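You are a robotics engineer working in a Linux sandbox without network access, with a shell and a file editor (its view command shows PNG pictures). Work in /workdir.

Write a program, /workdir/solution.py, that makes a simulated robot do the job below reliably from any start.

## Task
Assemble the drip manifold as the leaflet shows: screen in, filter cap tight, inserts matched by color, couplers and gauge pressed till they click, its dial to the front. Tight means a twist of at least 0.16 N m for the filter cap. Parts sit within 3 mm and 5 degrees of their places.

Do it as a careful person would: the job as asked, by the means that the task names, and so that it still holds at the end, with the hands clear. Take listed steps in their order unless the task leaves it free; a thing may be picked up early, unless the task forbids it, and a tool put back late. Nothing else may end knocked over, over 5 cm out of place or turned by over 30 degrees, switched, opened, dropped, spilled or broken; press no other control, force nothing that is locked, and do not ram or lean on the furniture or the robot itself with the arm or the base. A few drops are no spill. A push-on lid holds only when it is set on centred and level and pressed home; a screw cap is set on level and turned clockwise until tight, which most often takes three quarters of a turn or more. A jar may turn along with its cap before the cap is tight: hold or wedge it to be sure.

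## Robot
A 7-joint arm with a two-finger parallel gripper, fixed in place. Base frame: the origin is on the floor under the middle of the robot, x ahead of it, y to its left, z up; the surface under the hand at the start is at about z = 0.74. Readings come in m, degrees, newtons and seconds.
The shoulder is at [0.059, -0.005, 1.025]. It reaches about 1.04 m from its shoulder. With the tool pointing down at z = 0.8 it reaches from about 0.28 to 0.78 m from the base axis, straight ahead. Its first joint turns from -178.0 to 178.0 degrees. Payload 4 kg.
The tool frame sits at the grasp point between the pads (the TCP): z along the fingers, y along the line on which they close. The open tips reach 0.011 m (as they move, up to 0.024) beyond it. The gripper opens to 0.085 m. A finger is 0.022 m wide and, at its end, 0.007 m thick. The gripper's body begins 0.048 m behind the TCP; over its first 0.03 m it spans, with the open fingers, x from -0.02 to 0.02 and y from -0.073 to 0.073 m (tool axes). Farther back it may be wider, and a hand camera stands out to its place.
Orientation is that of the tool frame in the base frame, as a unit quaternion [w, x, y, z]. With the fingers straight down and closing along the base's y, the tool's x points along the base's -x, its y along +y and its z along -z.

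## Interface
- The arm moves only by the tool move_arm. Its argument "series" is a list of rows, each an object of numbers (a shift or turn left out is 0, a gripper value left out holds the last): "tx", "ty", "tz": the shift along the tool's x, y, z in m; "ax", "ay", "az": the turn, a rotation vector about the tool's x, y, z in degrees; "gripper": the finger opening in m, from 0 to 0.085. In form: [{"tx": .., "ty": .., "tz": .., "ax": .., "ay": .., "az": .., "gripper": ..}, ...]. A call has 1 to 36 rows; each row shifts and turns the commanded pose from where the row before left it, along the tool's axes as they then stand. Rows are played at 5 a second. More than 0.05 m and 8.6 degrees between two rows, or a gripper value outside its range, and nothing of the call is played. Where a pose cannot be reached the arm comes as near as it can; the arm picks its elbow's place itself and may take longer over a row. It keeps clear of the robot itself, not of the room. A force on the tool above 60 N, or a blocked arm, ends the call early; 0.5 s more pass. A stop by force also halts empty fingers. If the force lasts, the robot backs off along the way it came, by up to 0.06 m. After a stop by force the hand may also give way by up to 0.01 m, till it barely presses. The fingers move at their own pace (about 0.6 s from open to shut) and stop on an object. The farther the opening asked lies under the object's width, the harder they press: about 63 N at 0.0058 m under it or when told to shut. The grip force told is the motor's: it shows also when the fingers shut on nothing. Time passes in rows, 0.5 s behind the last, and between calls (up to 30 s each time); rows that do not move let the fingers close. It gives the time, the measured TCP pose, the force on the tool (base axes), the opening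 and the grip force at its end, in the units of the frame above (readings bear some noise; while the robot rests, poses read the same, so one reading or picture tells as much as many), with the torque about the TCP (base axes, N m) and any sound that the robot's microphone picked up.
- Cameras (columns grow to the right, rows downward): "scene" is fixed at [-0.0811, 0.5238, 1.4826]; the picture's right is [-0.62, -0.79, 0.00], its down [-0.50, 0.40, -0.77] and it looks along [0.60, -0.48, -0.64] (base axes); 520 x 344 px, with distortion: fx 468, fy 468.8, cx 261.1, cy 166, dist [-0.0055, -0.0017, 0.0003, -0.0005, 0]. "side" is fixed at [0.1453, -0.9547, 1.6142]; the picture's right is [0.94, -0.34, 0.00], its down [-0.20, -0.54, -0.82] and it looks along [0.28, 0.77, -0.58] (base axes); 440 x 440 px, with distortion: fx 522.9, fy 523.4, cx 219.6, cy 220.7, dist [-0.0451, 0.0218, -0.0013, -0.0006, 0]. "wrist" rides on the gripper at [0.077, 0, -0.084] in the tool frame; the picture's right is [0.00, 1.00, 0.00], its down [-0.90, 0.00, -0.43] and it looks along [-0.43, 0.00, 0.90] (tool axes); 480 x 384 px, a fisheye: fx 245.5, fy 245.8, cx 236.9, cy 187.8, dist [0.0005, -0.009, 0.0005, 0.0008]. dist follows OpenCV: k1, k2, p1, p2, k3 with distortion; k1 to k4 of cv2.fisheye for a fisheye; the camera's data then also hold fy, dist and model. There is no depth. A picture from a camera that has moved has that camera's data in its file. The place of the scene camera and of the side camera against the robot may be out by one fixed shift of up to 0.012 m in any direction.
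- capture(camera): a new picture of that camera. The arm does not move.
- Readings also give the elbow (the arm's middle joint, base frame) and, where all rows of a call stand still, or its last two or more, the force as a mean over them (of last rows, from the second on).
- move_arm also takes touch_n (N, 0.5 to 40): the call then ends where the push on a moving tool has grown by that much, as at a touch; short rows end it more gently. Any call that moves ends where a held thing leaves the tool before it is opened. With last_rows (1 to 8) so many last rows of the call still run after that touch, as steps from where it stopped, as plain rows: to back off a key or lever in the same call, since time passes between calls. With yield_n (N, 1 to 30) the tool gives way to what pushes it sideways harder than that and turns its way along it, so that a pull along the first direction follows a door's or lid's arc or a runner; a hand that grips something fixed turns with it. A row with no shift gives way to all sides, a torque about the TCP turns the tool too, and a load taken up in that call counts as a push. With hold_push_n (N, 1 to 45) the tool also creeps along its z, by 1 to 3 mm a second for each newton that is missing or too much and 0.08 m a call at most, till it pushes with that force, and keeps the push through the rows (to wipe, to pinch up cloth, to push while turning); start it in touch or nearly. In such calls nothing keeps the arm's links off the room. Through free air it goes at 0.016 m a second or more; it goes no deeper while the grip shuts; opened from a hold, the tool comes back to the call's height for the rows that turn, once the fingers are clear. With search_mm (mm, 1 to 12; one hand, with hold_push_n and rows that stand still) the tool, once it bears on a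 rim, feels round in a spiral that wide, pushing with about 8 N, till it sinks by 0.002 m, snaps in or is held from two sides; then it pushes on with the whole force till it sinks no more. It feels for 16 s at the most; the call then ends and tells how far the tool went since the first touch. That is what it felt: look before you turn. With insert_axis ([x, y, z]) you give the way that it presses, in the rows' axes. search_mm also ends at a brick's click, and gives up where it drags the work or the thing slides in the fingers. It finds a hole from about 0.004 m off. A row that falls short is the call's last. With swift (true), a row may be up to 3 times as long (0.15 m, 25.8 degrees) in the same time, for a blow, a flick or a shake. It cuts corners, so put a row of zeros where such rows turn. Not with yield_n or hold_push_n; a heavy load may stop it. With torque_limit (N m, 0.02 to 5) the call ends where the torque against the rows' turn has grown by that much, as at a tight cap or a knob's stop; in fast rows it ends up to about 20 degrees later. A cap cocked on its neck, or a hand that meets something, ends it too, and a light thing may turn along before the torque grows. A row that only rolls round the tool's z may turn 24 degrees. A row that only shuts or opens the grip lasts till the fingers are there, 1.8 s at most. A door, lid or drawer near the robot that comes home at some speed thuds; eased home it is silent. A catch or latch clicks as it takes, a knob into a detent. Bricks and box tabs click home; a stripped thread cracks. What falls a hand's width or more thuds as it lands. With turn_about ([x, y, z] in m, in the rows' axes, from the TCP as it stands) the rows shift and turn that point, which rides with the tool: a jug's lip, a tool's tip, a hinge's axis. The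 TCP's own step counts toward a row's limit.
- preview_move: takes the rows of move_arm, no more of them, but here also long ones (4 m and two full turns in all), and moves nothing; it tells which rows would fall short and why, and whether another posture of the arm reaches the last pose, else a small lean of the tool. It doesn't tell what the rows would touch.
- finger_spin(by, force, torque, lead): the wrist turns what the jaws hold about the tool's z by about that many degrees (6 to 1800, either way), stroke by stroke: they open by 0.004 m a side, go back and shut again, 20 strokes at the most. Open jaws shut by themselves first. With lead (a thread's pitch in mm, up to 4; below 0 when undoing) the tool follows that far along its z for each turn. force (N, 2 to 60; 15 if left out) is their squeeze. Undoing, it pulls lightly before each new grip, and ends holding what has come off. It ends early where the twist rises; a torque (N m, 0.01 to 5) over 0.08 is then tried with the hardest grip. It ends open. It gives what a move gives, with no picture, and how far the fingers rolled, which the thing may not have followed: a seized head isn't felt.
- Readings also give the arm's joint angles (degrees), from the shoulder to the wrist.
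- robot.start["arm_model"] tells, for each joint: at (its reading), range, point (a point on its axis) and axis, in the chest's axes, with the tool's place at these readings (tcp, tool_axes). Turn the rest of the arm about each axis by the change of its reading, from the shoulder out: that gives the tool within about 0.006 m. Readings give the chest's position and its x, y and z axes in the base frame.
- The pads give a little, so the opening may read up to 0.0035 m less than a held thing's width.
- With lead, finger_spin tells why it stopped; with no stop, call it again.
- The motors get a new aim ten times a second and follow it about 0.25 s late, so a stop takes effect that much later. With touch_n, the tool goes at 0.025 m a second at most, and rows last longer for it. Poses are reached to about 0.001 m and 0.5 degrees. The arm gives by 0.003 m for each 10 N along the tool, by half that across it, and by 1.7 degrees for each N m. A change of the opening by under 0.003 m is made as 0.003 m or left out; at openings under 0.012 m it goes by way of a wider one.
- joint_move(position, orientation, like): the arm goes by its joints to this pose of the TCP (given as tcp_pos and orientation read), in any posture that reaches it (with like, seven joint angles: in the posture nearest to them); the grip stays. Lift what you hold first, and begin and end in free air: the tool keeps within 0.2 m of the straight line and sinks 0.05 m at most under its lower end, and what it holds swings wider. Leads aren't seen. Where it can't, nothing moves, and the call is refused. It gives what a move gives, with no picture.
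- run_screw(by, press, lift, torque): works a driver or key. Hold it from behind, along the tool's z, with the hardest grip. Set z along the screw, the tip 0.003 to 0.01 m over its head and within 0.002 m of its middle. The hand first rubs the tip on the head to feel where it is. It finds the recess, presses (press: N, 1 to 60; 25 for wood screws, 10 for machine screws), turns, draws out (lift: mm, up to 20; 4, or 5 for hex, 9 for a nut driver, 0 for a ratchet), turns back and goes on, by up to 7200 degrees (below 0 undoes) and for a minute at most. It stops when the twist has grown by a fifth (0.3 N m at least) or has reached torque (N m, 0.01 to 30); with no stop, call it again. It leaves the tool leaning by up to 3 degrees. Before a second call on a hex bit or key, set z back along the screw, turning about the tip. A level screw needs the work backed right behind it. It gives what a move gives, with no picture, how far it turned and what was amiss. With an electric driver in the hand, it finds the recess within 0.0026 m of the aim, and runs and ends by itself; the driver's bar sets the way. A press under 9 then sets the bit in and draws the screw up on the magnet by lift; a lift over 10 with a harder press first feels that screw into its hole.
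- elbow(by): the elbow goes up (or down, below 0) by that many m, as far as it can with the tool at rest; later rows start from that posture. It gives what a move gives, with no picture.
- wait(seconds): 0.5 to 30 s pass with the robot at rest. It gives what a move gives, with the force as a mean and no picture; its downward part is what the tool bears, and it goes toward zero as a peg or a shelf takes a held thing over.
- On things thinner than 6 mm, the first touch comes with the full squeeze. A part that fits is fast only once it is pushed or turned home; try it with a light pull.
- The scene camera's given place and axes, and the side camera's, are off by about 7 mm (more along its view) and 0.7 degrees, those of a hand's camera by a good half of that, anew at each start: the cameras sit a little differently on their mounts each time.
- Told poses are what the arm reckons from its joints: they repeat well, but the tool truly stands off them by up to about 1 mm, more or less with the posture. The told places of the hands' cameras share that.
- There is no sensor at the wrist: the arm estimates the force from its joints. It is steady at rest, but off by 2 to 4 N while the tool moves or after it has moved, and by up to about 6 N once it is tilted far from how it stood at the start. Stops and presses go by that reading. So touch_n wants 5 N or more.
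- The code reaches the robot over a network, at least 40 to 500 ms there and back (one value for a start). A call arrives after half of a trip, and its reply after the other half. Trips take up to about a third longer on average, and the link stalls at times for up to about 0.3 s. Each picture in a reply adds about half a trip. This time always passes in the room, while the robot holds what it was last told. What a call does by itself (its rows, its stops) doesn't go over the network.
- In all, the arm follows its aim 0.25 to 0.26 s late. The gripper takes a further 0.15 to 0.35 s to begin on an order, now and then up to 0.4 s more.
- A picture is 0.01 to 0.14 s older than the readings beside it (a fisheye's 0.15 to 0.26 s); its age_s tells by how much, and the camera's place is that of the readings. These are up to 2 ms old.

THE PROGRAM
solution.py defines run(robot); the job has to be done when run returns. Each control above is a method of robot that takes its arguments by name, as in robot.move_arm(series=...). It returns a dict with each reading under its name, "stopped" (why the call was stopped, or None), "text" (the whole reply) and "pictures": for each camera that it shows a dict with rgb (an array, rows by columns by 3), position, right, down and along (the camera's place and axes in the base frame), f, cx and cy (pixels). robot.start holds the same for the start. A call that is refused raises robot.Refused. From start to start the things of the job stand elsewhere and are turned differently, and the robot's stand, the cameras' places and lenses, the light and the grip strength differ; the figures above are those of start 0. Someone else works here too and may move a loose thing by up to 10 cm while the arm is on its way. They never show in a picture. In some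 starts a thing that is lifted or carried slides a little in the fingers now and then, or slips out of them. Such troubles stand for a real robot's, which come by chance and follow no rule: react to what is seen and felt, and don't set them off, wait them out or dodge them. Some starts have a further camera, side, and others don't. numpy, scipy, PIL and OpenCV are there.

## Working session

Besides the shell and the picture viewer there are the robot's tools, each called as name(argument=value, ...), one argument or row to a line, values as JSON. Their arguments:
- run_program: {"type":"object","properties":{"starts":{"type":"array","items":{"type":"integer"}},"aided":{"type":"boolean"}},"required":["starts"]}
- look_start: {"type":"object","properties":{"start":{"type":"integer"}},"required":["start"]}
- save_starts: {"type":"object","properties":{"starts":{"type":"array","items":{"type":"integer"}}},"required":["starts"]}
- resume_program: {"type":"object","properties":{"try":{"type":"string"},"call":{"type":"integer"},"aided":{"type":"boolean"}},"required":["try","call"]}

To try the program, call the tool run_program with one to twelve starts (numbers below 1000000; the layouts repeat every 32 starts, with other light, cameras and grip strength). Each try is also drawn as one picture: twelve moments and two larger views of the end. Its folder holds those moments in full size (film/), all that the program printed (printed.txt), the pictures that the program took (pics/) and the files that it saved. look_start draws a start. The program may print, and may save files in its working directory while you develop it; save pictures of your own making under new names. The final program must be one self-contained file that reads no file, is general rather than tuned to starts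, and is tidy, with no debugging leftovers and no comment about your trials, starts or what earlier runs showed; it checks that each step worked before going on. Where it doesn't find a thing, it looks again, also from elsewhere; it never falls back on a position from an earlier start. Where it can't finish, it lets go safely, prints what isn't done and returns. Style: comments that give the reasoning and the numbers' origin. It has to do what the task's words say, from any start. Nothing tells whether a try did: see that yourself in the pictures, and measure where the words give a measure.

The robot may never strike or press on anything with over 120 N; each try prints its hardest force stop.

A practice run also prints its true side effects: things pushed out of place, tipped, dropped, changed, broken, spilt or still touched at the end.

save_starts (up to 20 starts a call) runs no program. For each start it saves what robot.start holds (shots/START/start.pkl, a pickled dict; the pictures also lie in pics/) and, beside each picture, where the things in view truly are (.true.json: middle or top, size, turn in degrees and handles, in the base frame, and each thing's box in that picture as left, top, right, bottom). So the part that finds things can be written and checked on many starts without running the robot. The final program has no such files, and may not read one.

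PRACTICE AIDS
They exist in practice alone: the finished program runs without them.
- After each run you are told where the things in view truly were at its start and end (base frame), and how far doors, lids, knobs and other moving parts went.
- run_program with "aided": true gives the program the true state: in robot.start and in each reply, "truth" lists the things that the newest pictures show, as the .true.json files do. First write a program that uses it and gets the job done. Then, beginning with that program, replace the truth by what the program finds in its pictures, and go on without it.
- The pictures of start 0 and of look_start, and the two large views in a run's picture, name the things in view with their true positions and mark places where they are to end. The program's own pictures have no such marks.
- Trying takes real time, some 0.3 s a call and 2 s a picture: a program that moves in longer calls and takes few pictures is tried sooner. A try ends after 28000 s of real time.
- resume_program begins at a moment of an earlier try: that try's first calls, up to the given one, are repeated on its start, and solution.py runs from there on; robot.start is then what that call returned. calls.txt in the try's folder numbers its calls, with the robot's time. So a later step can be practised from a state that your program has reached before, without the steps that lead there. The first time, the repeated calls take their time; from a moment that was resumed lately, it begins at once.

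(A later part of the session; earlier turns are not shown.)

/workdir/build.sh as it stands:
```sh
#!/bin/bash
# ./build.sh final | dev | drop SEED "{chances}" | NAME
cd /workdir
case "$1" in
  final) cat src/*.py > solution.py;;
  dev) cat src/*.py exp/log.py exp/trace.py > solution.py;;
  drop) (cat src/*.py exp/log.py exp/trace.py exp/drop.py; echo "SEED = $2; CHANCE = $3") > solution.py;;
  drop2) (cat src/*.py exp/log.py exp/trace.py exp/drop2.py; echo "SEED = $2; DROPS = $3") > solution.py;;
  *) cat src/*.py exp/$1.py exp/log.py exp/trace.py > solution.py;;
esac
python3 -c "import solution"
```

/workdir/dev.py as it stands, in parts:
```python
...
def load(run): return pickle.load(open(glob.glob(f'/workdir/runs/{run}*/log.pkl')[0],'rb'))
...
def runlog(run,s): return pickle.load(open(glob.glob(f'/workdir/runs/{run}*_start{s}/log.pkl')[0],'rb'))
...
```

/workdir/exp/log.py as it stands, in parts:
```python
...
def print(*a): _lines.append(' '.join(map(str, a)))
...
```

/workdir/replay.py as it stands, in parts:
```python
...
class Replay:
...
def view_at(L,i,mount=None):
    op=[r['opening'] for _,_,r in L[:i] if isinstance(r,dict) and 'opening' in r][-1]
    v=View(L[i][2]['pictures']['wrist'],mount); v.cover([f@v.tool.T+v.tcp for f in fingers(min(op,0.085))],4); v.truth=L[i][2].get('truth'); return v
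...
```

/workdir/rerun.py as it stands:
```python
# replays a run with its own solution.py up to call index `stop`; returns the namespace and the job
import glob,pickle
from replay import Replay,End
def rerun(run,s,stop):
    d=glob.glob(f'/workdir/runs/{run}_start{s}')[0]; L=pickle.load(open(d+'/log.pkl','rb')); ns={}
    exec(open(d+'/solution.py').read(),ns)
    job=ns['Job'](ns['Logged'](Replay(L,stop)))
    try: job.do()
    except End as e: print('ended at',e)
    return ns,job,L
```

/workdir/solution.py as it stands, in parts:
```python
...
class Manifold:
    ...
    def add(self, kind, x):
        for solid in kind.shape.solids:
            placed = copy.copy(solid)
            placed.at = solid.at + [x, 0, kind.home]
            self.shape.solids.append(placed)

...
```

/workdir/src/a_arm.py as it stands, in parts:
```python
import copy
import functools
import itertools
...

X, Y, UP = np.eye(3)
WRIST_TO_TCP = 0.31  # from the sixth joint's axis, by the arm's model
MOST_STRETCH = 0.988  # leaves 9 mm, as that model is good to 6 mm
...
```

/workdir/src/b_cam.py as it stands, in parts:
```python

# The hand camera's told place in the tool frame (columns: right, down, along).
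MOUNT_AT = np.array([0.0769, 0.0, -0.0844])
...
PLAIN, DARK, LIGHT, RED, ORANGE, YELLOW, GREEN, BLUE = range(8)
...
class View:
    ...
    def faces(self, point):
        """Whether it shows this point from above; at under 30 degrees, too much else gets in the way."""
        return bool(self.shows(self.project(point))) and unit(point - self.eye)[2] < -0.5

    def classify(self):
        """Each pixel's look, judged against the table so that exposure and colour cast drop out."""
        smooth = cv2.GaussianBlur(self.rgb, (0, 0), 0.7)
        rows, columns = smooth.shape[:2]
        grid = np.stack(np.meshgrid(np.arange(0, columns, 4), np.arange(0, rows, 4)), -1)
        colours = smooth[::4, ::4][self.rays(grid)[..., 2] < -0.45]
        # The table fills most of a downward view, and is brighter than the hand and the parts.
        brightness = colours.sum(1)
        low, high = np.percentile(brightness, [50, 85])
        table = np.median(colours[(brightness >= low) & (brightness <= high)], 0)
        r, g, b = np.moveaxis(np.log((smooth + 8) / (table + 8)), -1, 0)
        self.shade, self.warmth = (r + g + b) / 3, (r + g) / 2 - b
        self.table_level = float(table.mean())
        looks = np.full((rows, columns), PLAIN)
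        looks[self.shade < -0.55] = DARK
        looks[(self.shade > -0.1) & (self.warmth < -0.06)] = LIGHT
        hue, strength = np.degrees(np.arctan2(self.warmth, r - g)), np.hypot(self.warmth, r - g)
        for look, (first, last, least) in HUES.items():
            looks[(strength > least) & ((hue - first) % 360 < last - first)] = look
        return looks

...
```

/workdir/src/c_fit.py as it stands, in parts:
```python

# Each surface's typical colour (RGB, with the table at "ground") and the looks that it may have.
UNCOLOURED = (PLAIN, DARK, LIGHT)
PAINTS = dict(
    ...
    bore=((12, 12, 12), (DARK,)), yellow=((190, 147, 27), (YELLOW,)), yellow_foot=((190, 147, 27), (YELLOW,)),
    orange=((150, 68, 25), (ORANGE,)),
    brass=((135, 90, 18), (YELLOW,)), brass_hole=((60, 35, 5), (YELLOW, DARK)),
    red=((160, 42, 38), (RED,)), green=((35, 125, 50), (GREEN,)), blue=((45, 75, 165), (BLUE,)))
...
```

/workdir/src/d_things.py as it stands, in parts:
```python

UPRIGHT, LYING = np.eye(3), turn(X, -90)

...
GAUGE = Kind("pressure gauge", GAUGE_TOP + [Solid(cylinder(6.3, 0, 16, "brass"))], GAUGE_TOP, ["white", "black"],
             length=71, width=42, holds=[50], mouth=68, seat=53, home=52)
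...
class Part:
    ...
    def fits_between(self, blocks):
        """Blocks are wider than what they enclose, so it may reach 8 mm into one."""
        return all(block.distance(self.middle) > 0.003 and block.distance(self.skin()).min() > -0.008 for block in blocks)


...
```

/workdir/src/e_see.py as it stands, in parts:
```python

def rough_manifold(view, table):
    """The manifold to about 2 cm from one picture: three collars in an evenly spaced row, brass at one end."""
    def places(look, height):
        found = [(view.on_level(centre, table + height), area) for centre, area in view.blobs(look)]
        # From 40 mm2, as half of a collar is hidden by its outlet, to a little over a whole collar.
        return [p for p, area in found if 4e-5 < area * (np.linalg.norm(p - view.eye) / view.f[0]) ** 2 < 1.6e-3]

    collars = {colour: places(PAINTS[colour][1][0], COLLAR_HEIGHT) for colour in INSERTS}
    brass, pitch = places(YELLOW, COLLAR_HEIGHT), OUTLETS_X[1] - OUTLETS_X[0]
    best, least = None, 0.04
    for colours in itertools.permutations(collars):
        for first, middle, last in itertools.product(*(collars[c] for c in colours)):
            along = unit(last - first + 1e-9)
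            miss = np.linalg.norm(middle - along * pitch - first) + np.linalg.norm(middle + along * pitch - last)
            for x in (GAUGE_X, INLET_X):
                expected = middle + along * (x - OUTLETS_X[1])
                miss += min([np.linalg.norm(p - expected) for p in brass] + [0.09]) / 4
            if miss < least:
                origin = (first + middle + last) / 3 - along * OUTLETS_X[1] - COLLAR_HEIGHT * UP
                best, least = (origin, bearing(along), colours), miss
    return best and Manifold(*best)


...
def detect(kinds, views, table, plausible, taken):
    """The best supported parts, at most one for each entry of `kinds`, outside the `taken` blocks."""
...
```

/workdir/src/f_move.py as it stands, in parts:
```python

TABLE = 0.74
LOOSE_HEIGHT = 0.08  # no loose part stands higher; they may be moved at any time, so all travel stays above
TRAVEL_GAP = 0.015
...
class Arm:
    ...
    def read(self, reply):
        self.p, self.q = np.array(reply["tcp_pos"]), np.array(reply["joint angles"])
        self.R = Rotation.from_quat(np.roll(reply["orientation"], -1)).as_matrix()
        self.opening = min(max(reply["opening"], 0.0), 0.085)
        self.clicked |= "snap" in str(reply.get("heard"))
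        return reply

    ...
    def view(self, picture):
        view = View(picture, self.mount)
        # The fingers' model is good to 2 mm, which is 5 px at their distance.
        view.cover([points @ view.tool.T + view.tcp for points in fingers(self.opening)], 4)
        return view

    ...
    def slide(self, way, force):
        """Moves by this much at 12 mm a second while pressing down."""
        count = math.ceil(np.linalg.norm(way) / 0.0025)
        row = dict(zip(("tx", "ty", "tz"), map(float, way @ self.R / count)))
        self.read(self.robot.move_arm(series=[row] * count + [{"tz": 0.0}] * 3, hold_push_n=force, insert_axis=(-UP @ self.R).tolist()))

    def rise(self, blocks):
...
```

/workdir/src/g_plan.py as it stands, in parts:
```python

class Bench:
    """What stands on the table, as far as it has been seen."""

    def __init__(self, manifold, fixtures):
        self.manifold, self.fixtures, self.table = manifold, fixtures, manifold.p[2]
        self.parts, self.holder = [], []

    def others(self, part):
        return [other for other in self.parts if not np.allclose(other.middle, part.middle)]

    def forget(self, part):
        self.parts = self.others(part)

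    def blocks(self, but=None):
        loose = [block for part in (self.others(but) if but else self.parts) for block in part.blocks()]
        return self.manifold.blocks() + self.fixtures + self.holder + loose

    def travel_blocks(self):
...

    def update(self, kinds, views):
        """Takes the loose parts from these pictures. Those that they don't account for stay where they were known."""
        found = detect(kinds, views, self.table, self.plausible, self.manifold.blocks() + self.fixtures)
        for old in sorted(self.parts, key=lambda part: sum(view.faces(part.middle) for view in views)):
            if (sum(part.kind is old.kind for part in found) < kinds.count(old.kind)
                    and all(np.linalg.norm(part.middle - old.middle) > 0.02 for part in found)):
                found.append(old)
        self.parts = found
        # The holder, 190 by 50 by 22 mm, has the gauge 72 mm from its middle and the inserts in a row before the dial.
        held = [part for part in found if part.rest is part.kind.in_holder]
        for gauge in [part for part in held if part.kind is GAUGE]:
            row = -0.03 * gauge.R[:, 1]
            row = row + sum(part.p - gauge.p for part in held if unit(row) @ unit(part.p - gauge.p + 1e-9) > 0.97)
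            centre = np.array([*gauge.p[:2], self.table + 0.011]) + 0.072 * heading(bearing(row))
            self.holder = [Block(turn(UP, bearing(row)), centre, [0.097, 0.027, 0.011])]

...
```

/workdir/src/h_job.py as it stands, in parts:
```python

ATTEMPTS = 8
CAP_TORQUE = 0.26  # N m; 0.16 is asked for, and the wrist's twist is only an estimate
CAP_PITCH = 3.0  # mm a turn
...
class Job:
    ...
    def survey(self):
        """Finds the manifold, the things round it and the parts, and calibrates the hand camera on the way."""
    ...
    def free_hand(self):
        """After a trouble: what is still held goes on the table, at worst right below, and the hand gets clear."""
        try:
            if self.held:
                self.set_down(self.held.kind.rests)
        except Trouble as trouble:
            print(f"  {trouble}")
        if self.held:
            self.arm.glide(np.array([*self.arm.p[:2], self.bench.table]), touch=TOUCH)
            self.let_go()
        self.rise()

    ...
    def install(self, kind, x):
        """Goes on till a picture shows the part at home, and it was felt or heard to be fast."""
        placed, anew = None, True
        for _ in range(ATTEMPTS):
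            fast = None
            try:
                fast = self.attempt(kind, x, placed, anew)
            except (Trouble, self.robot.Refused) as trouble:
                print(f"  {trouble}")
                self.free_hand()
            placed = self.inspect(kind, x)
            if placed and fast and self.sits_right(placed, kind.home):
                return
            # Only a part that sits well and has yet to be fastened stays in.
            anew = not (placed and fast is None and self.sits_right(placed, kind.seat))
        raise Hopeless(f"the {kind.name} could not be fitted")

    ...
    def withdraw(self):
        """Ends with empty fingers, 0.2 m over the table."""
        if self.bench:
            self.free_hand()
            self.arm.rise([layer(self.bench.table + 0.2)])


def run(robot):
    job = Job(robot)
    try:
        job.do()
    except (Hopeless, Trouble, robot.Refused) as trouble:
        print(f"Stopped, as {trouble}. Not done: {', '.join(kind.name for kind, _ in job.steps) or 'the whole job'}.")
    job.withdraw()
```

```bash
cd /workdir; cat runs/022_start11/trace.txt | cut -c1-220; echo; cat runs/022_start7/trace.txt | cut -c1-220
```

```text
    [39] survey (array([0.5906, 0.1895, 0.74  ]), np.float64(-90.06), array([-0.9, -1.6, -0.7]), 9)
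    [39] find pressure gauge at [ 0.7078 -0.0735  0.7816] (0, 272, 0, np.float64(0.86), 'vs truth [ 0.8 -0.5  0.6] tilt 0 yaw -88.0')
    [43] confirm pressure gauge score 0.55 (agree 0.74) moved [-0.1  0.2 -0.4] vs truth [ 0.7 -0.3  0.2] tilt 0 yaw -88.0
    [47] confirm pressure gauge score 0.66 (agree 0.72) moved [ 0.1 -0.2 -0. ] vs truth [ 0.8 -0.6  0.1] tilt 0 yaw -88.0
    [48] take t0 r0 lean 0 open 0.0416 off [-0.3  0.   0.2] q [-6 59  1 54 -1 67  9]
   [51] move_arm ['heard: thud']
  DROP pressure gauge 0.3
  the pressure gauge is not in the fingers
      port [0.1 0.3 0.3] agree 0.57
      port [-0.3  0.2 -0.1] agree 0.64
      port [-0.1  0.3  0.3] agree 0.51
    [62] inspect none
    [82] find pressure gauge at [0.6815 0.0305 0.7502] (2, 112, 0, np.float64(0.67), 'vs truth [ 0.5 -1.5 -0.8] tilt 91 yaw -68.0')
  the pressure gauge can't be reached
      port [0.2 0.1 0.1] agree 0.56
      port [-0.1  0.4 -0. ] agree 0.62
      port [-0.   0.4  0.2] agree 0.50
    [93] inspect none
    [103] find pressure gauge at [0.6812 0.0306 0.7501] (2, 112, 4, np.float64(0.58), 'vs truth [ 0.2 -1.4 -0.9] tilt 91 yaw -68.0')
  the pressure gauge can't be reached
      port [-0.1  0.3  0.4] agree 0.58
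      port [-0.3  0.2  0.2] agree 0.62
      port [-0.   0.5  0.2] agree 0.52
    [113] inspect none
    [133] find pressure gauge at [0.6818 0.0304 0.7501] (2, 112, 0, np.float64(0.67), 'vs truth [ 0.8 -1.6 -0.9] tilt 91 yaw -68.0')
  the pressure gauge can't be reached
      port [-0.   0.4  0. ] agree 0.59
      port [-0.1  0.3 -0. ] agree 0.62
      port [0.2 0.5 0.3] agree 0.51
    [144] inspect none
    [164] find pressure gauge at [0.6821 0.0306 0.75  ] (2, 112, 0, np.float64(0.72), 'vs truth [ 1.1 -1.4 -1. ] tilt 91 yaw -68.0')
  the pressure gauge can't be reached
      port [0.1 0.  0.2] agree 0.56
      port [-0.2  0.1  0. ] agree 0.62
      port [0.1 0.4 0.4] agree 0.54
    [175] inspect none
    [185] find pressure gauge at [0.6806 0.0307 0.7501] (2, 113, 0, np.float64(0.55), 'vs truth [-0.4 -1.3 -0.9] tilt 91 yaw -68.0')
  the pressure gauge can't be reached
      port [0.  0.1 0.2] agree 0.58
      port [-0.2  0.1  0.2] agree 0.62
      port [-0.2  0.3  0.3] agree 0.50
    [195] inspect none
    [215] find pressure gauge at [0.682  0.0304 0.7501] (2, 112, 0, np.float64(0.7), 'vs truth [ 1.  -1.6 -0.9] tilt 91 yaw -68.0')
  the pressure gauge can't be reached
      port [0.  0.4 0.3] agree 0.58
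      port [-0.1  0.3 -0.1] agree 0.63
      port [0.  0.4 0.2] agree 0.53
    [228] inspect none
    [248] find pressure gauge at [0.6811 0.0302 0.7509] (2, 111, 3, np.float64(0.7), 'vs truth [ 0.1 -1.8 -0.1] tilt 91 yaw -68.0')
    [252] confirm pressure gauge score 0.52 (agree 0.59) moved [-0.7  0.4 -0.1] vs truth [-0.5 -1.3 -0.2] tilt 91 yaw -68.0
    [256] confirm pressure gauge score 0.34 (agree 0.36) moved [-0.7 -0.3 -0.3] vs truth [-1.3 -1.6 -0.5] tilt 91 yaw -68.0
    [257] take t3L r0 lean 90 open 0.0416 off [-0.4  0.   0.3] q [ 3 59  0 63  2 61 19]
    [261] lower short 1.3 xy [0.5 0.6] F [0.8, 1.4, 2.0]
    [263] set_down 
    [273] find pressure gauge at [0.4665 0.1907 0.7499] (2, 180, 0, np.float64(0.77), 'vs truth [ 0.5 -1.3 -1.1] tilt 91 yaw -1.0')
    [277] confirm pressure gauge score 0.56 (agree 0.73) moved [-0.6  1.6 -0. ] vs truth [-0.1  0.2 -1.1] tilt 91 yaw -1.0
      (score 0.00 agree 0.02)
  the pressure gauge is not where it was
      port [0.1 0.3 0.1] agree 0.56
      port [-0.1  0.4 -0. ] agree 0.62
      port [0.1 0.2 0.3] agree 0.52
    [294] inspect none
Stopped, as the pressure gauge could not be fitted. Not done: pressure gauge, filter screen, filter cap, red insert, green insert, blue insert, hose coupler, hose coupler, hose coupler.

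    [37] survey (array([0.5896, 0.1915, 0.7398]), np.float64(-89.89), array([-0.4, -0.5,  3.4]), 9)
    [37] find pressure gauge at [ 0.677  -0.073   0.7813] (0, 268, 0, np.float64(0.82), 'vs truth [0.  2.  0.3] tilt 0 yaw -92.0')
    [41] confirm pressure gauge score 0.46 (agree 0.62) moved [ 0.4 -0.3 -0.3] vs truth [0.4 1.7 0. ] tilt 0 yaw -92.0
    [45] confirm pressure gauge score 0.65 (agree 0.73) moved [-0.4 -0.4 -0.1] vs truth [-0.   1.3 -0.1] tilt 0 yaw -92.0
    [46] take t0 r0 lean 0 open 0.0415 off [-0.4  0.   0.8] q [-7 55  0 63  0 62  6]
  DROP pressure gauge 0.05
  the pressure gauge is not in the fingers
      port [ 0.  -0.5 -0.1] agree 0.59
      port [ 0.2 -0.3 -0.3] agree 0.66
      port [ 0.1 -0.4 -0.3] agree 0.54
    [60] inspect none
    [70] find pressure gauge at [0.7565 0.0352 0.7498] (2, 12, 0, np.float64(0.61), 'vs truth [ 0.5  2.2 -1.2] tilt 91 yaw -170.0')
    [74] confirm pressure gauge score 0.58 (agree 0.60) moved [-0.6 -0.5 -0.1] vs truth [-0.1  1.7 -1.3] tilt 91 yaw -170.0
    [77] slide moved [-42.3  12.5  -0.3] F [5.4, 0.1, 8.0]
    [78] drag t0 r0 way [-48.3  12.9   0. ]
    [88] find pressure gauge at [0.715  0.0477 0.7497] (2, 11, 0, np.float64(0.69), 'vs truth [ 0.   1.7 -1.3] tilt 91 yaw -170.0')
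    [93] confirm pressure gauge score 0.67 (agree 0.71) moved [-1.1 -0.2  0.1] vs truth [-1.1  1.5 -1.2] tilt 91 yaw -170.0
      (score 0.00 agree 0.03)
  the pressure gauge is not where it was
      port [ 0.2 -0.3 -0.2] agree 0.58
      port [ 0.  -0.3 -0.3] agree 0.65
      port [ 0.2 -0.1 -0.1] agree 0.52
    [110] inspect none
    [120] find pressure gauge at [0.7082 0.1221 0.7497] (2, 21, 0, np.float64(0.69), 'vs truth [ 0.2  2.1 -1.3] tilt 91 yaw -160.0')
    [125] confirm pressure gauge score 0.64 (agree 0.67) moved [-0.5 -0.8  0.1] vs truth [-0.2  1.2 -1.2] tilt 91 yaw -160.0
    [129] confirm pressure gauge score 0.61 (agree 0.64) moved [-0.5 -0.3  0.7] vs truth [-0.7  1.  -0.6] tilt 91 yaw -160.0
    [131] take t40 r0 lean 50 open 0.0415 off [ 0.3  0.  -0.3] q [  30   70    1   52   40   72 -118]
   [134] move_arm ['heard: thud']
  DROP pressure gauge 0.5
  the pressure gauge is not in the fingers
      port [ 0.4 -0.7 -0.3] agree 0.58
      port [ 0.1 -0.4 -0.4] agree 0.64
      port [ 0.2 -0.4 -0.3] agree 0.49
    [147] inspect none
    [157] find pressure gauge at [0.7705 0.21   0.7498] (2, -1, 0, np.float64(0.63), 'vs truth [ 0.5  1.  -1.2] tilt 91 yaw 178.0')
    [161] confirm pressure gauge score 0.54 (agree 0.57) moved [-1.2 -0.3 -0. ] vs truth [-0.7  0.7 -1.3] tilt 91 yaw 178.0
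    [164] slide moved [-46.    0.6  -0.2] F [4.7, 0.7, 8.1]
    [165] drag t20 r0 way [-50.   0.   0.]
    [175] find pressure gauge at [0.7253 0.2107 0.7496] (2, -1, 0, np.float64(0.75), 'vs truth [ 0.3  1.7 -1.4] tilt 91 yaw 178.0')
    [179] confirm pressure gauge score 0.63 (agree 0.68) moved [-0.3 -0.   0. ] vs truth [ 0.   1.7 -1.4] tilt 91 yaw 178.0
    [183] confirm pressure gauge score 0.39 (agree 0.44) moved [-0.1 -0.1  0. ] vs truth [-0.1  1.6 -1.3] tilt 91 yaw 178.0
    [185] take t10L r-0 lean 100 open 0.0415 off [0.1 0.  0.6] q [  15   68    2   43  -12   67 -101]
    [189] lower short -0.3 xy [-0.6  1.5] F [-0.2, 0.6, 4.2]
    [191] set_down 
    [201] find pressure gauge at [0.4646 0.1944 0.7497] (2, 180, 0, np.float64(0.79), 'vs truth [-0.4  0.4 -1.3] tilt 91 yaw 0.0')
    [205] confirm pressure gauge score 0.58 (agree 0.75) moved [0.5 1.4 0.2] vs truth [ 0.1  1.8 -1.2] tilt 91 yaw 0.0
    [209] confirm pressure gauge score 0.55 (agree 0.83) moved [ 0.  -1.   0.9] vs truth [ 0.1  0.7 -0.3] tilt 91 yaw 0.0
    [211] take t40L r-0 lean 50 open 0.0415 off [0.8 0.  0.6] q [ -7  48  -4 115 -65  41 -26]
   REFUSED joint_move it found no way there; nothing moved
    [219] look_in_hand shift [-1.3  0.2  0.8] rot [-0.6 -0.6  0.9] agree 0.79 t50 r0 vs truth [-0.6  0.2 -2.9] tilt 1 yaw 13.0
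      port [-0.7 -0.1  0.1] agree 0.67
    [221] lower short -2.2 xy [-0.2 -0.4] F [2.0, 0.3, 6.6]
      port [ 0.  -0.6 -0.3] agree 0.60
    [229] inspect score 0.66 over home 1.0 yaw 103.9 vs truth [-0.3  1.6 -0.7] tilt 0 yaw 15.0
    [235] confirm pressure gauge score 0.81 (agree 0.84) moved [ 0.4 -1.3 -2.1] vs truth [ 0.   0.2 -2.8] tilt 0 yaw 15.0
    [239] confirm pressure gauge score 0.80 (agree 0.81) moved [0.  0.6 1.2] vs truth [ 0.   0.9 -1.6] tilt 0 yaw 15.0
    [241] take t0 r-0 lean 0 open 0.0415 off [0.1 0.  0.5] q [23 46 -1 72  1 62 81]
    [245] look_in_hand shift [-0.2  0.2 -0. ] rot [-0.1 -2.2 -0.2] agree 0.84 t0 r-0 vs truth [-0.8  0.1 -1. ] tilt 0 yaw -89.0
      port [-0.  -0.4 -0.1] agree 0.65
    [247] lower short 11.9 xy [ 0.1 -0.7] F [1.1, 0.2, 0.0]
    [249] push 10 N snap False moved [  2.5   0.5 -13. ] F [-6.1, -0.6, 6.8] -> [-4.6, 0.3, 2.4]
    [251] push 20 N snap False moved [ 0.   0.1 -0.2] F [-11.4, -2.6, 19.0] -> [-5.0, 0.0, 2.2]
   [257] move_arm ['heard: snap']
    [258] push 32 N snap True moved [-0.4 -0.3 -1.5] F [-10.3, -4.6, 31.4] -> [0.0, 0.3, 2.7]
    [259] press_on_top True
      port [ 0.3 -0.5 -0.2] agree 0.57
    [263] inspect score 0.74 over home 0.1 yaw 2.6 vs truth [-0.6  1.5 -0.6] tilt 0 yaw -87.0
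pressure gauge fitted
Stopped, as test over. Not done: filter screen, filter cap, red insert, green insert, blue insert, hose coupler, hose coupler, hose coupler.
```

```bash
cd /workdir; cat > t.py <<'E'
import pickle,numpy as np
from rerun import rerun
np.set_printoptions(precision=4,suppress=True,linewidth=200)
ns,job,L=rerun('022',11,83)
for p in job.bench.parts: print(p.kind.name,p.kind.rests.index(p.rest),p.middle,round(p.yaw),round(p.score,2))
print([ (t['name'],t['centre']) for t in L[82][2]['truth']])
for s,rng in ((11,range(274,284)),(7,range(89,99))):
    L=pickle.load(open(f'runs/022_start{s}/log.pkl','rb'))
    for i in rng:
        n,kw,r=L[i]
        if isinstance(r,str): print(i,n,r); continue
        g=[t for t in (r.get('truth') or []) if 'gauge' in t['name']]
        print(i,n,r.get('clock'),r.get('tcp_pos'),r.get('contact_force'),r.get('opening'),r.get('stopped'),r.get('heard'),[(t['centre'],t['yaw']) for t in g] if n=='capture' else '')
E
python3 t.py 2>&1 | tail -40
```

```text
ended at (83, 'move_arm')
hose coupler 0 [ 0.5956 -0.1633  0.768 ] 0 0.9
hose coupler 0 [ 0.7717 -0.1273  0.768 ] 0 0.86
hose coupler 1 [ 0.517  -0.166   0.7567] 199 0.89
green insert 0 [ 0.5638 -0.0776  0.761 ] 0 0.66
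red insert 0 [ 0.6558 -0.0746  0.761 ] 0 0.66
blue insert 0 [ 0.6097 -0.0759  0.7611] 0 0.63
filter screen 0 [0.5014 0.3828 0.775 ] 0 0.7
filter cap 1 [0.6626 0.0215 0.764 ] 270 0.55
[('filter screen', [0.5, 0.384, 0.775]), ('red flow insert', [0.655, -0.074, 0.761]), ('green flow insert', [0.563, -0.077, 0.761]), ('blue flow insert', [0.609, -0.076, 0.761]), ('filter cap', [0.617, 0.517, 0.762]), ('pressure gauge', [0.681, 0.032, 0.751]), ('hose coupler', [0.517, -0.166, 0.756]), ('hose coupler', [0.595, -0.163, 0.768]), ('hose coupler', [0.771, -0.127, 0.768]), ('drip manifold', [0.59, 0.19, 0.779]), ('parts holder', [0.635, -0.075, 0.751]), ('leaflet', [0.926, 0.141, 0.873])]
274 move_arm 919.7 [0.4653, 0.2254, 0.9399] [1.2, 0.6, 2.4] 0.0584 None None 
275 joint_move 926.3 [0.4664, 0.1687, 0.8573] [0.4, -0.4, 3.1] 0.0584 None None 
276 wait 927.5 [0.4665, 0.1688, 0.8575] [0.4, -0.4, 3.1] 0.0584 None None 
277 capture None None None None None None [([0.466, 0.192, 0.751], -1.0)]
278 move_arm 928.9 [0.4659, 0.1697, 0.8575] [1.4, 0.0, 2.7] 0.0584 None None 
279 move_arm 933.5 [0.4657, 0.1715, 0.766] [-1.5, -1.7, 0.3] 0.0584 None None 
280 wait 934.7 [0.4658, 0.1715, 0.7662] [-1.4, -1.6, 0.3] 0.0584 None None 
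281 capture None None None None None None [([0.421, 0.275, 0.751], 21.0)]
282 move_arm 936.7 [0.465, 0.1719, 0.8569] [-1.1, 1.0, 0.9] 0.0584 None None 
283 move_arm 938.1 [0.4651, 0.1718, 0.8568] [-1.1, 1.0, 0.8] 0.0851 None None 
89 move_arm 244.4 [0.6397, 0.0348, 0.9396] [0.7, 0.7, -0.3] 0.058 None None 
90 joint_move 255.6 [0.7104, 0.0694, 0.8823] [1.3, 0.4, 3.2] 0.058 None None 
91 joint_move 256.5 [0.7109, 0.0697, 0.857] [0.7, 0.8, 2.5] 0.058 None None 
92 wait 257.5 [0.7108, 0.0695, 0.8573] [0.8, 0.7, 2.6] 0.058 None None 
93 capture None None None None None None [([0.715, 0.046, 0.751], -170.0)]
94 move_arm 258.6 [0.7098, 0.0691, 0.8566] [0.9, 0.7, 2.7] 0.058 None None 
95 move_arm 263.1 [0.71, 0.0692, 0.7676] [1.9, 0.4, 2.3] 0.058 None None 
96 wait 264.2 [0.7102, 0.0693, 0.7679] [1.9, 0.5, 2.3] 0.058 None None 
97 capture None None None None None None [([0.708, 0.12, 0.751], -160.0)]
98 move_arm 265.8 [0.7102, 0.0683, 0.8564] [2.2, 0.8, 1.4] 0.058 None None 
```

```bash
cd /workdir; python3 - <<'E'
import re
p='src/g_plan.py'; s=open(p).read()
old=s[s.index('    def update(self, kinds, views):'):s.index('        # The holder, 190 by 50')]
new='''    def update(self, kinds, views):
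        """Takes the loose parts from these pictures. Old finds vie with the new, weakly if they ought to have shown."""
        ranked = [(part.score, part) for part in detect(kinds, views, self.table, self.plausible, self.fixed_blocks())]
        ranked += [(old.score - (1 if sum(view.faces(old.middle) for view in views) >= 2 else 0.1), old) for old in self.parts]
        self.parts, wanted = [], list(kinds)
        for _, part in sorted(ranked, key=lambda entry: -entry[0]):
            if part.kind in wanted and part.fits_between([block for other in self.parts for block in other.blocks()]):
                wanted.remove(part.kind)
                self.parts.append(part)
'''
s=s.replace(old,new)
s=s.replace("held = [part for part in found if part.rest is part.kind.in_holder]","held = [part for part in self.parts if part.rest is part.kind.in_holder]")
s=s.replace('''    def blocks(self, but=None):
        loose = [block for part in (self.others(but) if but else self.parts) for block in part.blocks()]
        return self.manifold.blocks() + self.fixtures + self.holder + loose
''','''    def fixed_blocks(self):
        return self.manifold.blocks() + self.fixtures

    def blocks(self, but=None):
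        loose = [block for part in (self.others(but) if but else self.parts) for block in part.blocks()]
        return self.fixed_blocks() + self.holder + loose
''')
open(p,'w').write(s)
E
cat t_lost.py | head -50; cat t_survey.py | head -40; cat replay.py; cat dev.py
```

```text
from replay import *
run=sys.argv[1]; kind=eval(sys.argv[3]); 
for s in eval(sys.argv[2]):
    L,m,mount=mount_of(run,s)
    tr=open(glob.glob(f'runs/{run}_start{s}/trace.txt')[0]).read().split('\n')
    k=[i for i,l in enumerate(tr) if 'DROP' in l and kind.name in l][0]
    n=int([l for l in tr[k:] if '] inspect' in l][0].split(']')[0].split('[')[1])
    idx=[i for i in range(n+1,len(L)) if L[i][0]=='capture'][:int(sys.argv[4])]
    for a in range(0,len(idx),3):
        V=[view_at(L,i,mount) for i in idx[a:a+3]]; t0=time.time()
        T=[t for v in V for t in v.truth if t['name']==kind.name.replace(' insert',' flow insert')]
        P=detect([kind],V,m.p[2],lambda p: np.linalg.norm(p-m.p)<0.7,m.blocks())
        print(s,idx[a:a+3],[(kind.rests.index(p.rest),p.middle,round(p.yaw),round(p.score,2)) for p in P],'truth',[(t['centre'],t['tilt'],t['yaw']) for t in T[:1]],len(T),'%.0fs'%(time.time()-t0),flush=True)
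from dev import *
ims=[]
for s in (1,4,5,6,7,9,12,15,16,19):
    L=runlog('009',s); V=pics(L); T=things(L); t0=time.time()
    m=rough_manifold(V[0],0.74); m,_,_=calibrate(m,V[:1],np.zeros(6),(12,8,5,3,2))
    m,mount,agree=calibrate(m,V,np.zeros(6),(10,6,4,3,2,2))
    t1=time.time()
    print(s,'man',m.p,round(m.yaw,2),'mount',(mount[:3]*1000).round(1),np.degrees(mount[3:]).round(2),round(agree,2))
    lf=find_leaflet(V[:3],m); hs=find_hose(V,m); t2=time.time()
    tl=[t for t in T if t['name']=='leaflet'][0]; th=[t for t in T if 'hose' in t['name'] and 'coil' in t['name']][0]
    foot=lf[0].centre-lf[0].R[:,2]*0.1485
    print('   leaflet',(foot+lf[1].R[:,1]*0.0965-tl['centre'])[:2].round(3),round(bearing(lf[1].R[:,0])-tl['yaw'],1),'hose',[(h.centre-th['centre']).round(3) for h in hs])
    kinds=[SCREEN,CAP,GAUGE,*INSERTS.values()]+[COUPLER]*3
    P=detect(kinds,V,m.p[2],lambda p: np.linalg.norm(p-m.p)<0.6 and all(b.distance(p)>0 for b in lf+hs),m.blocks()+lf+hs)
    o=[]
    for p in P:
        t=min(T,key=lambda t:np.linalg.norm(t['centre']-p.middle))
        o.append('%s/%d %.2f %s%s'%(p.kind.name.split()[p.kind not in INSERTS.values()],p.kind.rests.index(p.rest),p.score,((p.middle-t['centre'])*1000).round().astype(int),' %.0f'%wrap(p.yaw-t['yaw']) if p.rest.turns else ''))
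    print('  ',len(P),'; '.join(o)); print('   time %.1f %.1f %.1f'%(t1-t0,t2-t1,time.time()-t2))
    if s==5: ims=[draw(v,lf+hs+[b for p in P for b in p.blocks()]) for v in V]
mont(ims,4,'view/a.png')
# replays a logged run offline with the run's own solution.py (or the current one), calling hook(job, name, index) at wrapped methods
from dev import *
class End(Exception): pass
class Replay:
    class Refused(Exception): pass
    def __init__(s,L,stop=None): s.L=L; s.i=0; s.start=L[0][2]; s.stop=stop or len(L)
    def __getattr__(s,name):
        def call(**kw):
            s.i+=1
            if s.i>=s.stop or s.L[s.i][0]!=name: raise End((s.i,name))
            if isinstance(s.L[s.i][2],str): raise s.Refused(s.L[s.i][2])
            return s.L[s.i][2]
        return call
def mount_of(run,s):
    L=runlog(run,s); n=int([l for l in open((glob.glob(f'/workdir/runs/{run}*_start{s}/trace.txt')+glob.glob(f'/workdir/runs/{run}*_start{s}/printed.txt'))[0]) if 'survey' in l][0].split(']')[0].split('[')[1])
    V=pics(L[:n+1]); m=rough_manifold(V[0],0.74); m,_,_=calibrate(m,V[:1],np.zeros(6),(12,8,5,3,2)); m,mount,_=calibrate(m,V,np.zeros(6),(10,6,4,3,2,2))
    return L,m,mount
def view_at(L,i,mount=None):
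    op=[r['opening'] for _,_,r in L[:i] if isinstance(r,dict) and 'opening' in r][-1]
    v=View(L[i][2]['pictures']['wrist'],mount); v.cover([f@v.tool.T+v.tcp for f in fingers(min(op,0.085))],4); v.truth=L[i][2].get('truth'); return v
def true_part(v,kind):
    T=[t for t in v.truth if t['name']==kind.name.replace(' insert',' flow insert')]
    t=min(T,key=lambda t:np.linalg.norm(t['centre']-v.tcp))
    return Part(kind,kind.lying,t['centre'],t['yaw']+180) if t['tilt']>45 else Part(kind,kind.standing,t['centre'],t['yaw'])
def crop(im,v,p,scale,box):
    c=(v.project(p)*scale).astype(int)
    return cv2.copyMakeBorder(im,box,box,box,box,0)[c[1]+box//2:c[1]+box//2+box,c[0]+box//2:c[0]+box//2+box]
import glob,pickle,sys,time
exec(''.join(open(f).read() for f in sorted(glob.glob('/workdir/src/*.py'))))
from mont import mont
np.set_printoptions(precision=4,suppress=True,linewidth=170)
def load(run): return pickle.load(open(glob.glob(f'/workdir/runs/{run}*/log.pkl')[0],'rb'))
def bgr(v): return np.ascontiguousarray(v.rgb[...,::-1].astype(np.uint8))
def overlay(view,sights,scale=3,box=None,reach=2):
    im=cv2.resize(bgr(view),None,fx=scale,fy=scale,interpolation=cv2.INTER_CUBIC)
    allp=[]
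    for shape,R,p in sights:
        pts,px,n,st=shape.outline(view,R,p); off,con=find_edges(view,px,n,st,reach); allp.append(px)
        for a,o,c in zip(px,off,con):
            cv2.circle(im,tuple(np.round(((a+0.5)*scale-0.5)*8).astype(int).tolist()),6,(0,255,0) if abs(o)<0.5 and c>0.12 else (0,255,255) if abs(o)<1 and c>0.12 else (255,0,255),-1,cv2.LINE_AA,3)
    if box:
        allp=np.vstack(allp)
        c=((allp.min(0)+allp.max(0))/2*scale).astype(int) if len(allp) else np.array([240,190])*scale
        im=cv2.copyMakeBorder(im,box,box,box,box,0)[c[1]+box//2:c[1]+box//2+box,c[0]+box//2:c[0]+box//2+box]
    return im
def locate(shape,P):
    # (solid, segment, share, angle) for points on the shape
    best=np.full(len(P),np.inf); out=np.zeros((len(P),4))
    for si,s in enumerate(shape.solids):
        q=(P-s.at)@s.axes; r=np.hypot(q[:,0],q[:,1]); h=q[:,2]; a=np.arctan2(q[:,1],q[:,0])
        for k in range(len(s.r)-1):
            d=np.array([s.r[k+1]-s.r[k],s.h[k+1]-s.h[k]]); f=np.clip(((r-s.r[k])*d[0]+(h-s.h[k])*d[1])/(d@d),0,1)
            e=np.hypot(r-s.r[k]-f*d[0],h-s.h[k]-f*d[1]); m=e<best-1e-9
            best[m]=e[m]; out[m]=np.c_[np.full(len(P),si),np.full(len(P),k),f,a][m]
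    return out
def place(shape,loc):
    P=np.zeros((len(loc),3))
    for si,s in enumerate(shape.solids):
        m=loc[:,0]==si; k=loc[m,1].astype(int); f=loc[m,2]; a=loc[m,3]
        r=s.r[k]*(1-f)+s.r[k+1]*f; h=s.h[k]*(1-f)+s.h[k+1]*f
        P[m]=np.c_[r*np.cos(a),r*np.sin(a),h]@s.axes.T+s.at
    return P
def fit_shape(build,params,sights,x,spread,reaches=(5,4,3,2,2,2),psig=2.0):
    # build(dict)->shape ; sights(x)->[(view,R,p)]
    names=list(params); n=len(x); z0=np.r_[x,[params[k] for k in names]]; z=z0.copy(); sp=np.r_[spread,[psig]*len(names)]
    for reach in reaches:
        sh=build(dict(zip(names,z[n:]))); found=[]
        for v,R,p in sights(z[:n]):
            pts,px,nn,st=sh.outline(v,R,p); off,con=find_edges(v,px,nn,st,reach)
            found.append((locate(sh,pts),nn,px+off[:,None]*nn,con))
        con=np.concatenate([f[3] for f in found])
        def miss(y):
            s2=build(dict(zip(names,y[n:])))
            return np.concatenate([((v.project(place(s2,l)@R.T+p)-e)*nn).sum(1) for (v,R,p),(l,nn,e,_) in zip(sights(y[:n]),found)])
        m=miss(z); J=np.column_stack([(miss(z+0.01*d)-m)/0.01 for d in np.diag(sp)]); left=m
        for tol in (reach,reach/2,reach/4,reach/4):
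            w=np.minimum(con/0.4,1)**2/(1+(left/tol)**2)**2
            mv=-np.linalg.solve(J.T@(J*w[:,None])+np.eye(len(z)),J.T@(w*m)+(z-z0)/sp); left=m+J@mv
        z=z+mv*sp
    print('n',len(m),'median',np.median(np.abs(left[con>0.2])).round(3),'agree',np.mean((np.abs(left)<1)&(con>0.12)).round(3))
    return z[:n],dict(zip(names,np.round(z[n:],2).tolist()))
def runlog(run,s): return pickle.load(open(glob.glob(f'/workdir/runs/{run}*_start{s}/log.pkl')[0],'rb'))
def pics(L,mount=None):
    out=[];op=0.085
    for i,(name,kw,r) in enumerate(L):
        if isinstance(r,dict) and 'opening' in r: op=min(r['opening'],0.085)
        if name=='capture' and 'wrist' in r['pictures']:
            v=View(r['pictures']['wrist'],mount); v.cover([f@v.tool.T+v.tcp for f in fingers(op)],4); v.index=i; v.truth=r.get('truth'); out.append(v)
    return out
def things(L):
    out={}
    for name,kw,r in L:
        for t in (r.get('truth') or []) if isinstance(r,dict) else []: out[(t['name'],tuple(t['centre']))]=t
    return list(out.values())
def draw(v,blocks,scale=1):
    im=bgr(v).copy()
    for b in blocks:
        if len(b.half)==3:
            C=np.array(list(itertools.product((-1,1),repeat=3)))*b.half
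            segs=[np.linspace(a,c,12) for a,c in itertools.combinations(C,2) if (a!=c).sum()==1]
        else:
            a=np.linspace(0,2*np.pi,30); segs=[np.c_[b.half[0]*np.cos(a),b.half[0]*np.sin(a),0*a+z*b.half[1]] for z in (-1,1)]
        for sg in segs: cv2.polylines(im,[np.round(v.project(sg@b.R.T+b.centre)*8).astype(np.int32)],False,(255,0,255),1,cv2.LINE_AA,3)
    return im
PAL=np.array([(128,128,128),(0,0,0),(255,255,255),(0,0,255),(0,128,255),(0,255,255),(0,200,0),(255,0,0)],np.uint8)
def classes(v): 
    im=PAL[v.looks].copy(); im[~v.free]=(60,0,60); return im
```

```bash
cd /workdir; python3 - <<'E'
def sub(p,a,b):
    s=open(p).read(); assert s.count(a)==1,(p,a,s.count(a)); open(p,'w').write(s.replace(a,b))
sub('src/a_arm.py','import copy\n','''"""Assembles the drip manifold: filter screen, filter cap, three inserts, three couplers and the gauge, in that order.

The manifold and its parts are modelled as turned shapes. Colours tell where to start, and a fit of the models' outlines to
the edges in the hand camera's pictures gives their poses to about a millimetre. The manifold doubles as the target that
calibrates that camera. Each part is looked at before it is gripped, in the fingers, and in its port; a step counts as done
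when it was felt or heard to be fast and a picture shows it at home. Lengths are in m and angles in degrees, unless noted.
"""
import copy
''')
sub('src/a_arm.py','X, Y, UP = np.eye(3)\n','# ---- Geometry and the arm\'s kinematics\n\nX, Y, UP = np.eye(3)\n')
sub('src/b_cam.py',"# The hand camera's told place in the tool frame","# ---- Pictures\n\n# The hand camera's told place in the tool frame")
sub('src/c_fit.py',"# Each surface's typical colour (RGB, with the table at \"ground\") and the looks that it may have.\n",
 "# ---- Shapes, and their fit to pictures\n\n# Each surface's typical colour (RGB, with the table at \"ground\") and the looks that it may have.\n"
 "# The screen's two yellow ends are separate patches in a picture, so each has a paint of its own.\n")
sub('src/c_fit.py','''    orange=((150, 68, 25), (ORANGE,)),
    brass=((135, 90, 18), (YELLOW,)), brass_hole''','''    orange=((150, 68, 25), (ORANGE,)), brass=((135, 90, 18), (YELLOW,)), brass_hole''')
sub('src/d_things.py',"UPRIGHT, LYING = np.eye(3)","# ---- The parts, the manifold and the hand\n\nUPRIGHT, LYING = np.eye(3)")
sub('src/e_see.py',"def rough_manifold(","# ---- Finding things\n\ndef rough_manifold(")
sub('src/f_move.py',"TABLE = 0.74\n","# ---- Moving\n\nTABLE = 0.74  # as told; the survey measures it\n")
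sub('src/f_move.py','''        row = dict(zip(("tx", "ty", "tz"), map(float, way @ self.R / count)))
        self.read(self.robot.move_arm(series=[row] * count + [{"tz": 0.0}] * 3, hold_push_n=force, insert_axis=(-UP @ self.R).tolist()))
''','''        rows = [dict(zip(("tx", "ty", "tz"), map(float, way @ self.R / count)))] * count + [{"tz": 0.0}] * 3
        self.read(self.robot.move_arm(series=rows, hold_push_n=force, insert_axis=(-UP @ self.R).tolist()))
''')
sub('src/g_plan.py',"class Bench:","# ---- Planning\n\nclass Bench:")
sub('src/h_job.py',"ATTEMPTS = 8\n","# ---- The job\n\nATTEMPTS = 10  # for one step; a slip or a moved part costs one or two\n")
sub('src/h_job.py','''        except Trouble as trouble:
            print(f"  {trouble}")
        if self.held:''','''        except (Trouble, self.robot.Refused) as trouble:
            print(f"  {trouble}")
        if self.held:''')
sub('src/h_job.py','''or 'the whole job'}.")
    job.withdraw()''','''or 'the whole job'}.")
    finally:
        job.withdraw()''')
E
./build.sh final; awk 'length>130{print FILENAME":"FNR": "length}' solution.py; python3 -m pyflakes solution.py 2>&1 | head; python3 -m pycodestyle --max-line-length=130 solution.py 2>&1 | head
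cat > t.py <<'E'
from replay import *
L=runlog('022',11)
job=Job(Replay(L,83))
job.survey(); job.steps.sort(key=lambda st: st[0] is not GAUGE)
# follow the logged search tours by hand
g=[p for p in job.bench.parts if p.kind is GAUGE][0]; job.bench.forget(g)
idx=[i for i in range(63,83) if L[i][0]=='capture']
for a in range(0,len(idx),3):
    job.bench.update([k for k,_ in job.steps],[view_at(L,i,job.arm.mount) for i in idx[a:a+3]])
    print(idx[a:a+3],[(p.kind.name,p.middle.round(2),round(p.score,2)) for p in job.bench.parts])
E
python3 t.py
```

```text
solution.py:521: 133
python3.13: No module named pyflakes
python3.13: No module named pycodestyle
[66, 69, 72] [('hose coupler', array([ 0.77, -0.13,  0.77]), np.float64(0.86)), ('hose coupler', array([ 0.6 , -0.16,  0.77]), np.float64(0.83)), ('hose coupler', array([ 0.52, -0.17,  0.76]), np.float64(0.82)), ('filter cap', array([0.62, 0.52, 0.76]), np.float64(0.77)), ('red insert', array([ 0.66, -0.08,  0.76]), np.float64(0.66)), ('green insert', array([ 0.56, -0.08,  0.76]), np.float64(0.64)), ('blue insert', array([ 0.61, -0.08,  0.76]), np.float64(0.63)), ('filter screen', array([0.5 , 0.38, 0.77]), np.float64(0.7))]
[76, 79, 82] [('hose coupler', array([ 0.6 , -0.16,  0.77]), np.float64(0.9)), ('hose coupler', array([ 0.52, -0.17,  0.76]), np.float64(0.89)), ('hose coupler', array([ 0.77, -0.13,  0.77]), np.float64(0.86)), ('filter cap', array([0.62, 0.52, 0.76]), np.float64(0.77)), ('pressure gauge', array([0.68, 0.03, 0.75]), np.float64(0.67)), ('green insert', array([ 0.56, -0.08,  0.76]), np.float64(0.66)), ('red insert', array([ 0.66, -0.07,  0.76]), np.float64(0.66)), ('blue insert', array([ 0.61, -0.08,  0.76]), np.float64(0.63)), ('filter screen', array([0.5 , 0.38, 0.77]), np.float64(0.7))]
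```

```bash
cd /workdir; sed -n 521p solution.py; python3 - <<'E'
import ast,re,collections
s=open('solution.py').read(); t=ast.parse(s)
names=set()
for n in ast.walk(t):
    if isinstance(n,(ast.FunctionDef,ast.ClassDef)): names.add(n.name)
    if isinstance(n,ast.Name) and isinstance(n.ctx,ast.Store): names.add(n.id)
    if isinstance(n,ast.Attribute) and isinstance(n.ctx,ast.Store): names.add(n.attr)
    if isinstance(n,ast.alias): names.add(n.name)
    if isinstance(n,ast.arg): names.add(n.arg)
loads=collections.Counter([n.id for n in ast.walk(t) if isinstance(n,ast.Name) and isinstance(n.ctx,ast.Load)]+[n.attr for n in ast.walk(t) if isinstance(n,ast.Attribute) and isinstance(n.ctx,ast.Load)])
print([n for n in names if not loads[n]])
for f in ast.walk(t):
    if isinstance(f,ast.FunctionDef):
        st={n.id for n in ast.walk(f) if isinstance(n,ast.Name) and isinstance(n.ctx,ast.Store)}|{a.arg for a in f.args.args}
        ld={n.id for n in ast.walk(f) if isinstance(n,ast.Name) and isinstance(n.ctx,ast.Load)}
        u=st-ld-{'_','self'}
        if u: print(f.name,u)
E
```

```text
    profile = [(0, 0, "hole"), (1.75, 0, c), (5.5, 0, c), (6.9, 2, c), (6.9, 29.8, c), (5.5, 32, c), (1.75, 32, "hole"), (0, 32, "")]
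['run', '_', '__init__', 'table_level', 'numpy']
```

```bash
cd /workdir; python3 - <<'E'
def sub(p,a,b):
    s=open(p).read(); assert s.count(a)==1,(p,a,s.count(a)); open(p,'w').write(s.replace(a,b))
sub('src/b_cam.py',"        self.table_level = float(table.mean())\n","")
sub('src/d_things.py','''(6.9, 29.8, c), (5.5, 32, c), (1.75, 32, "hole"), (0, 32, "")]''','''(6.9, 29.8, c), (5.5, 32, c),
               (1.75, 32, "hole"), (0, 32, "")]''')
E
./build.sh dev
```

```text
(no output)
```

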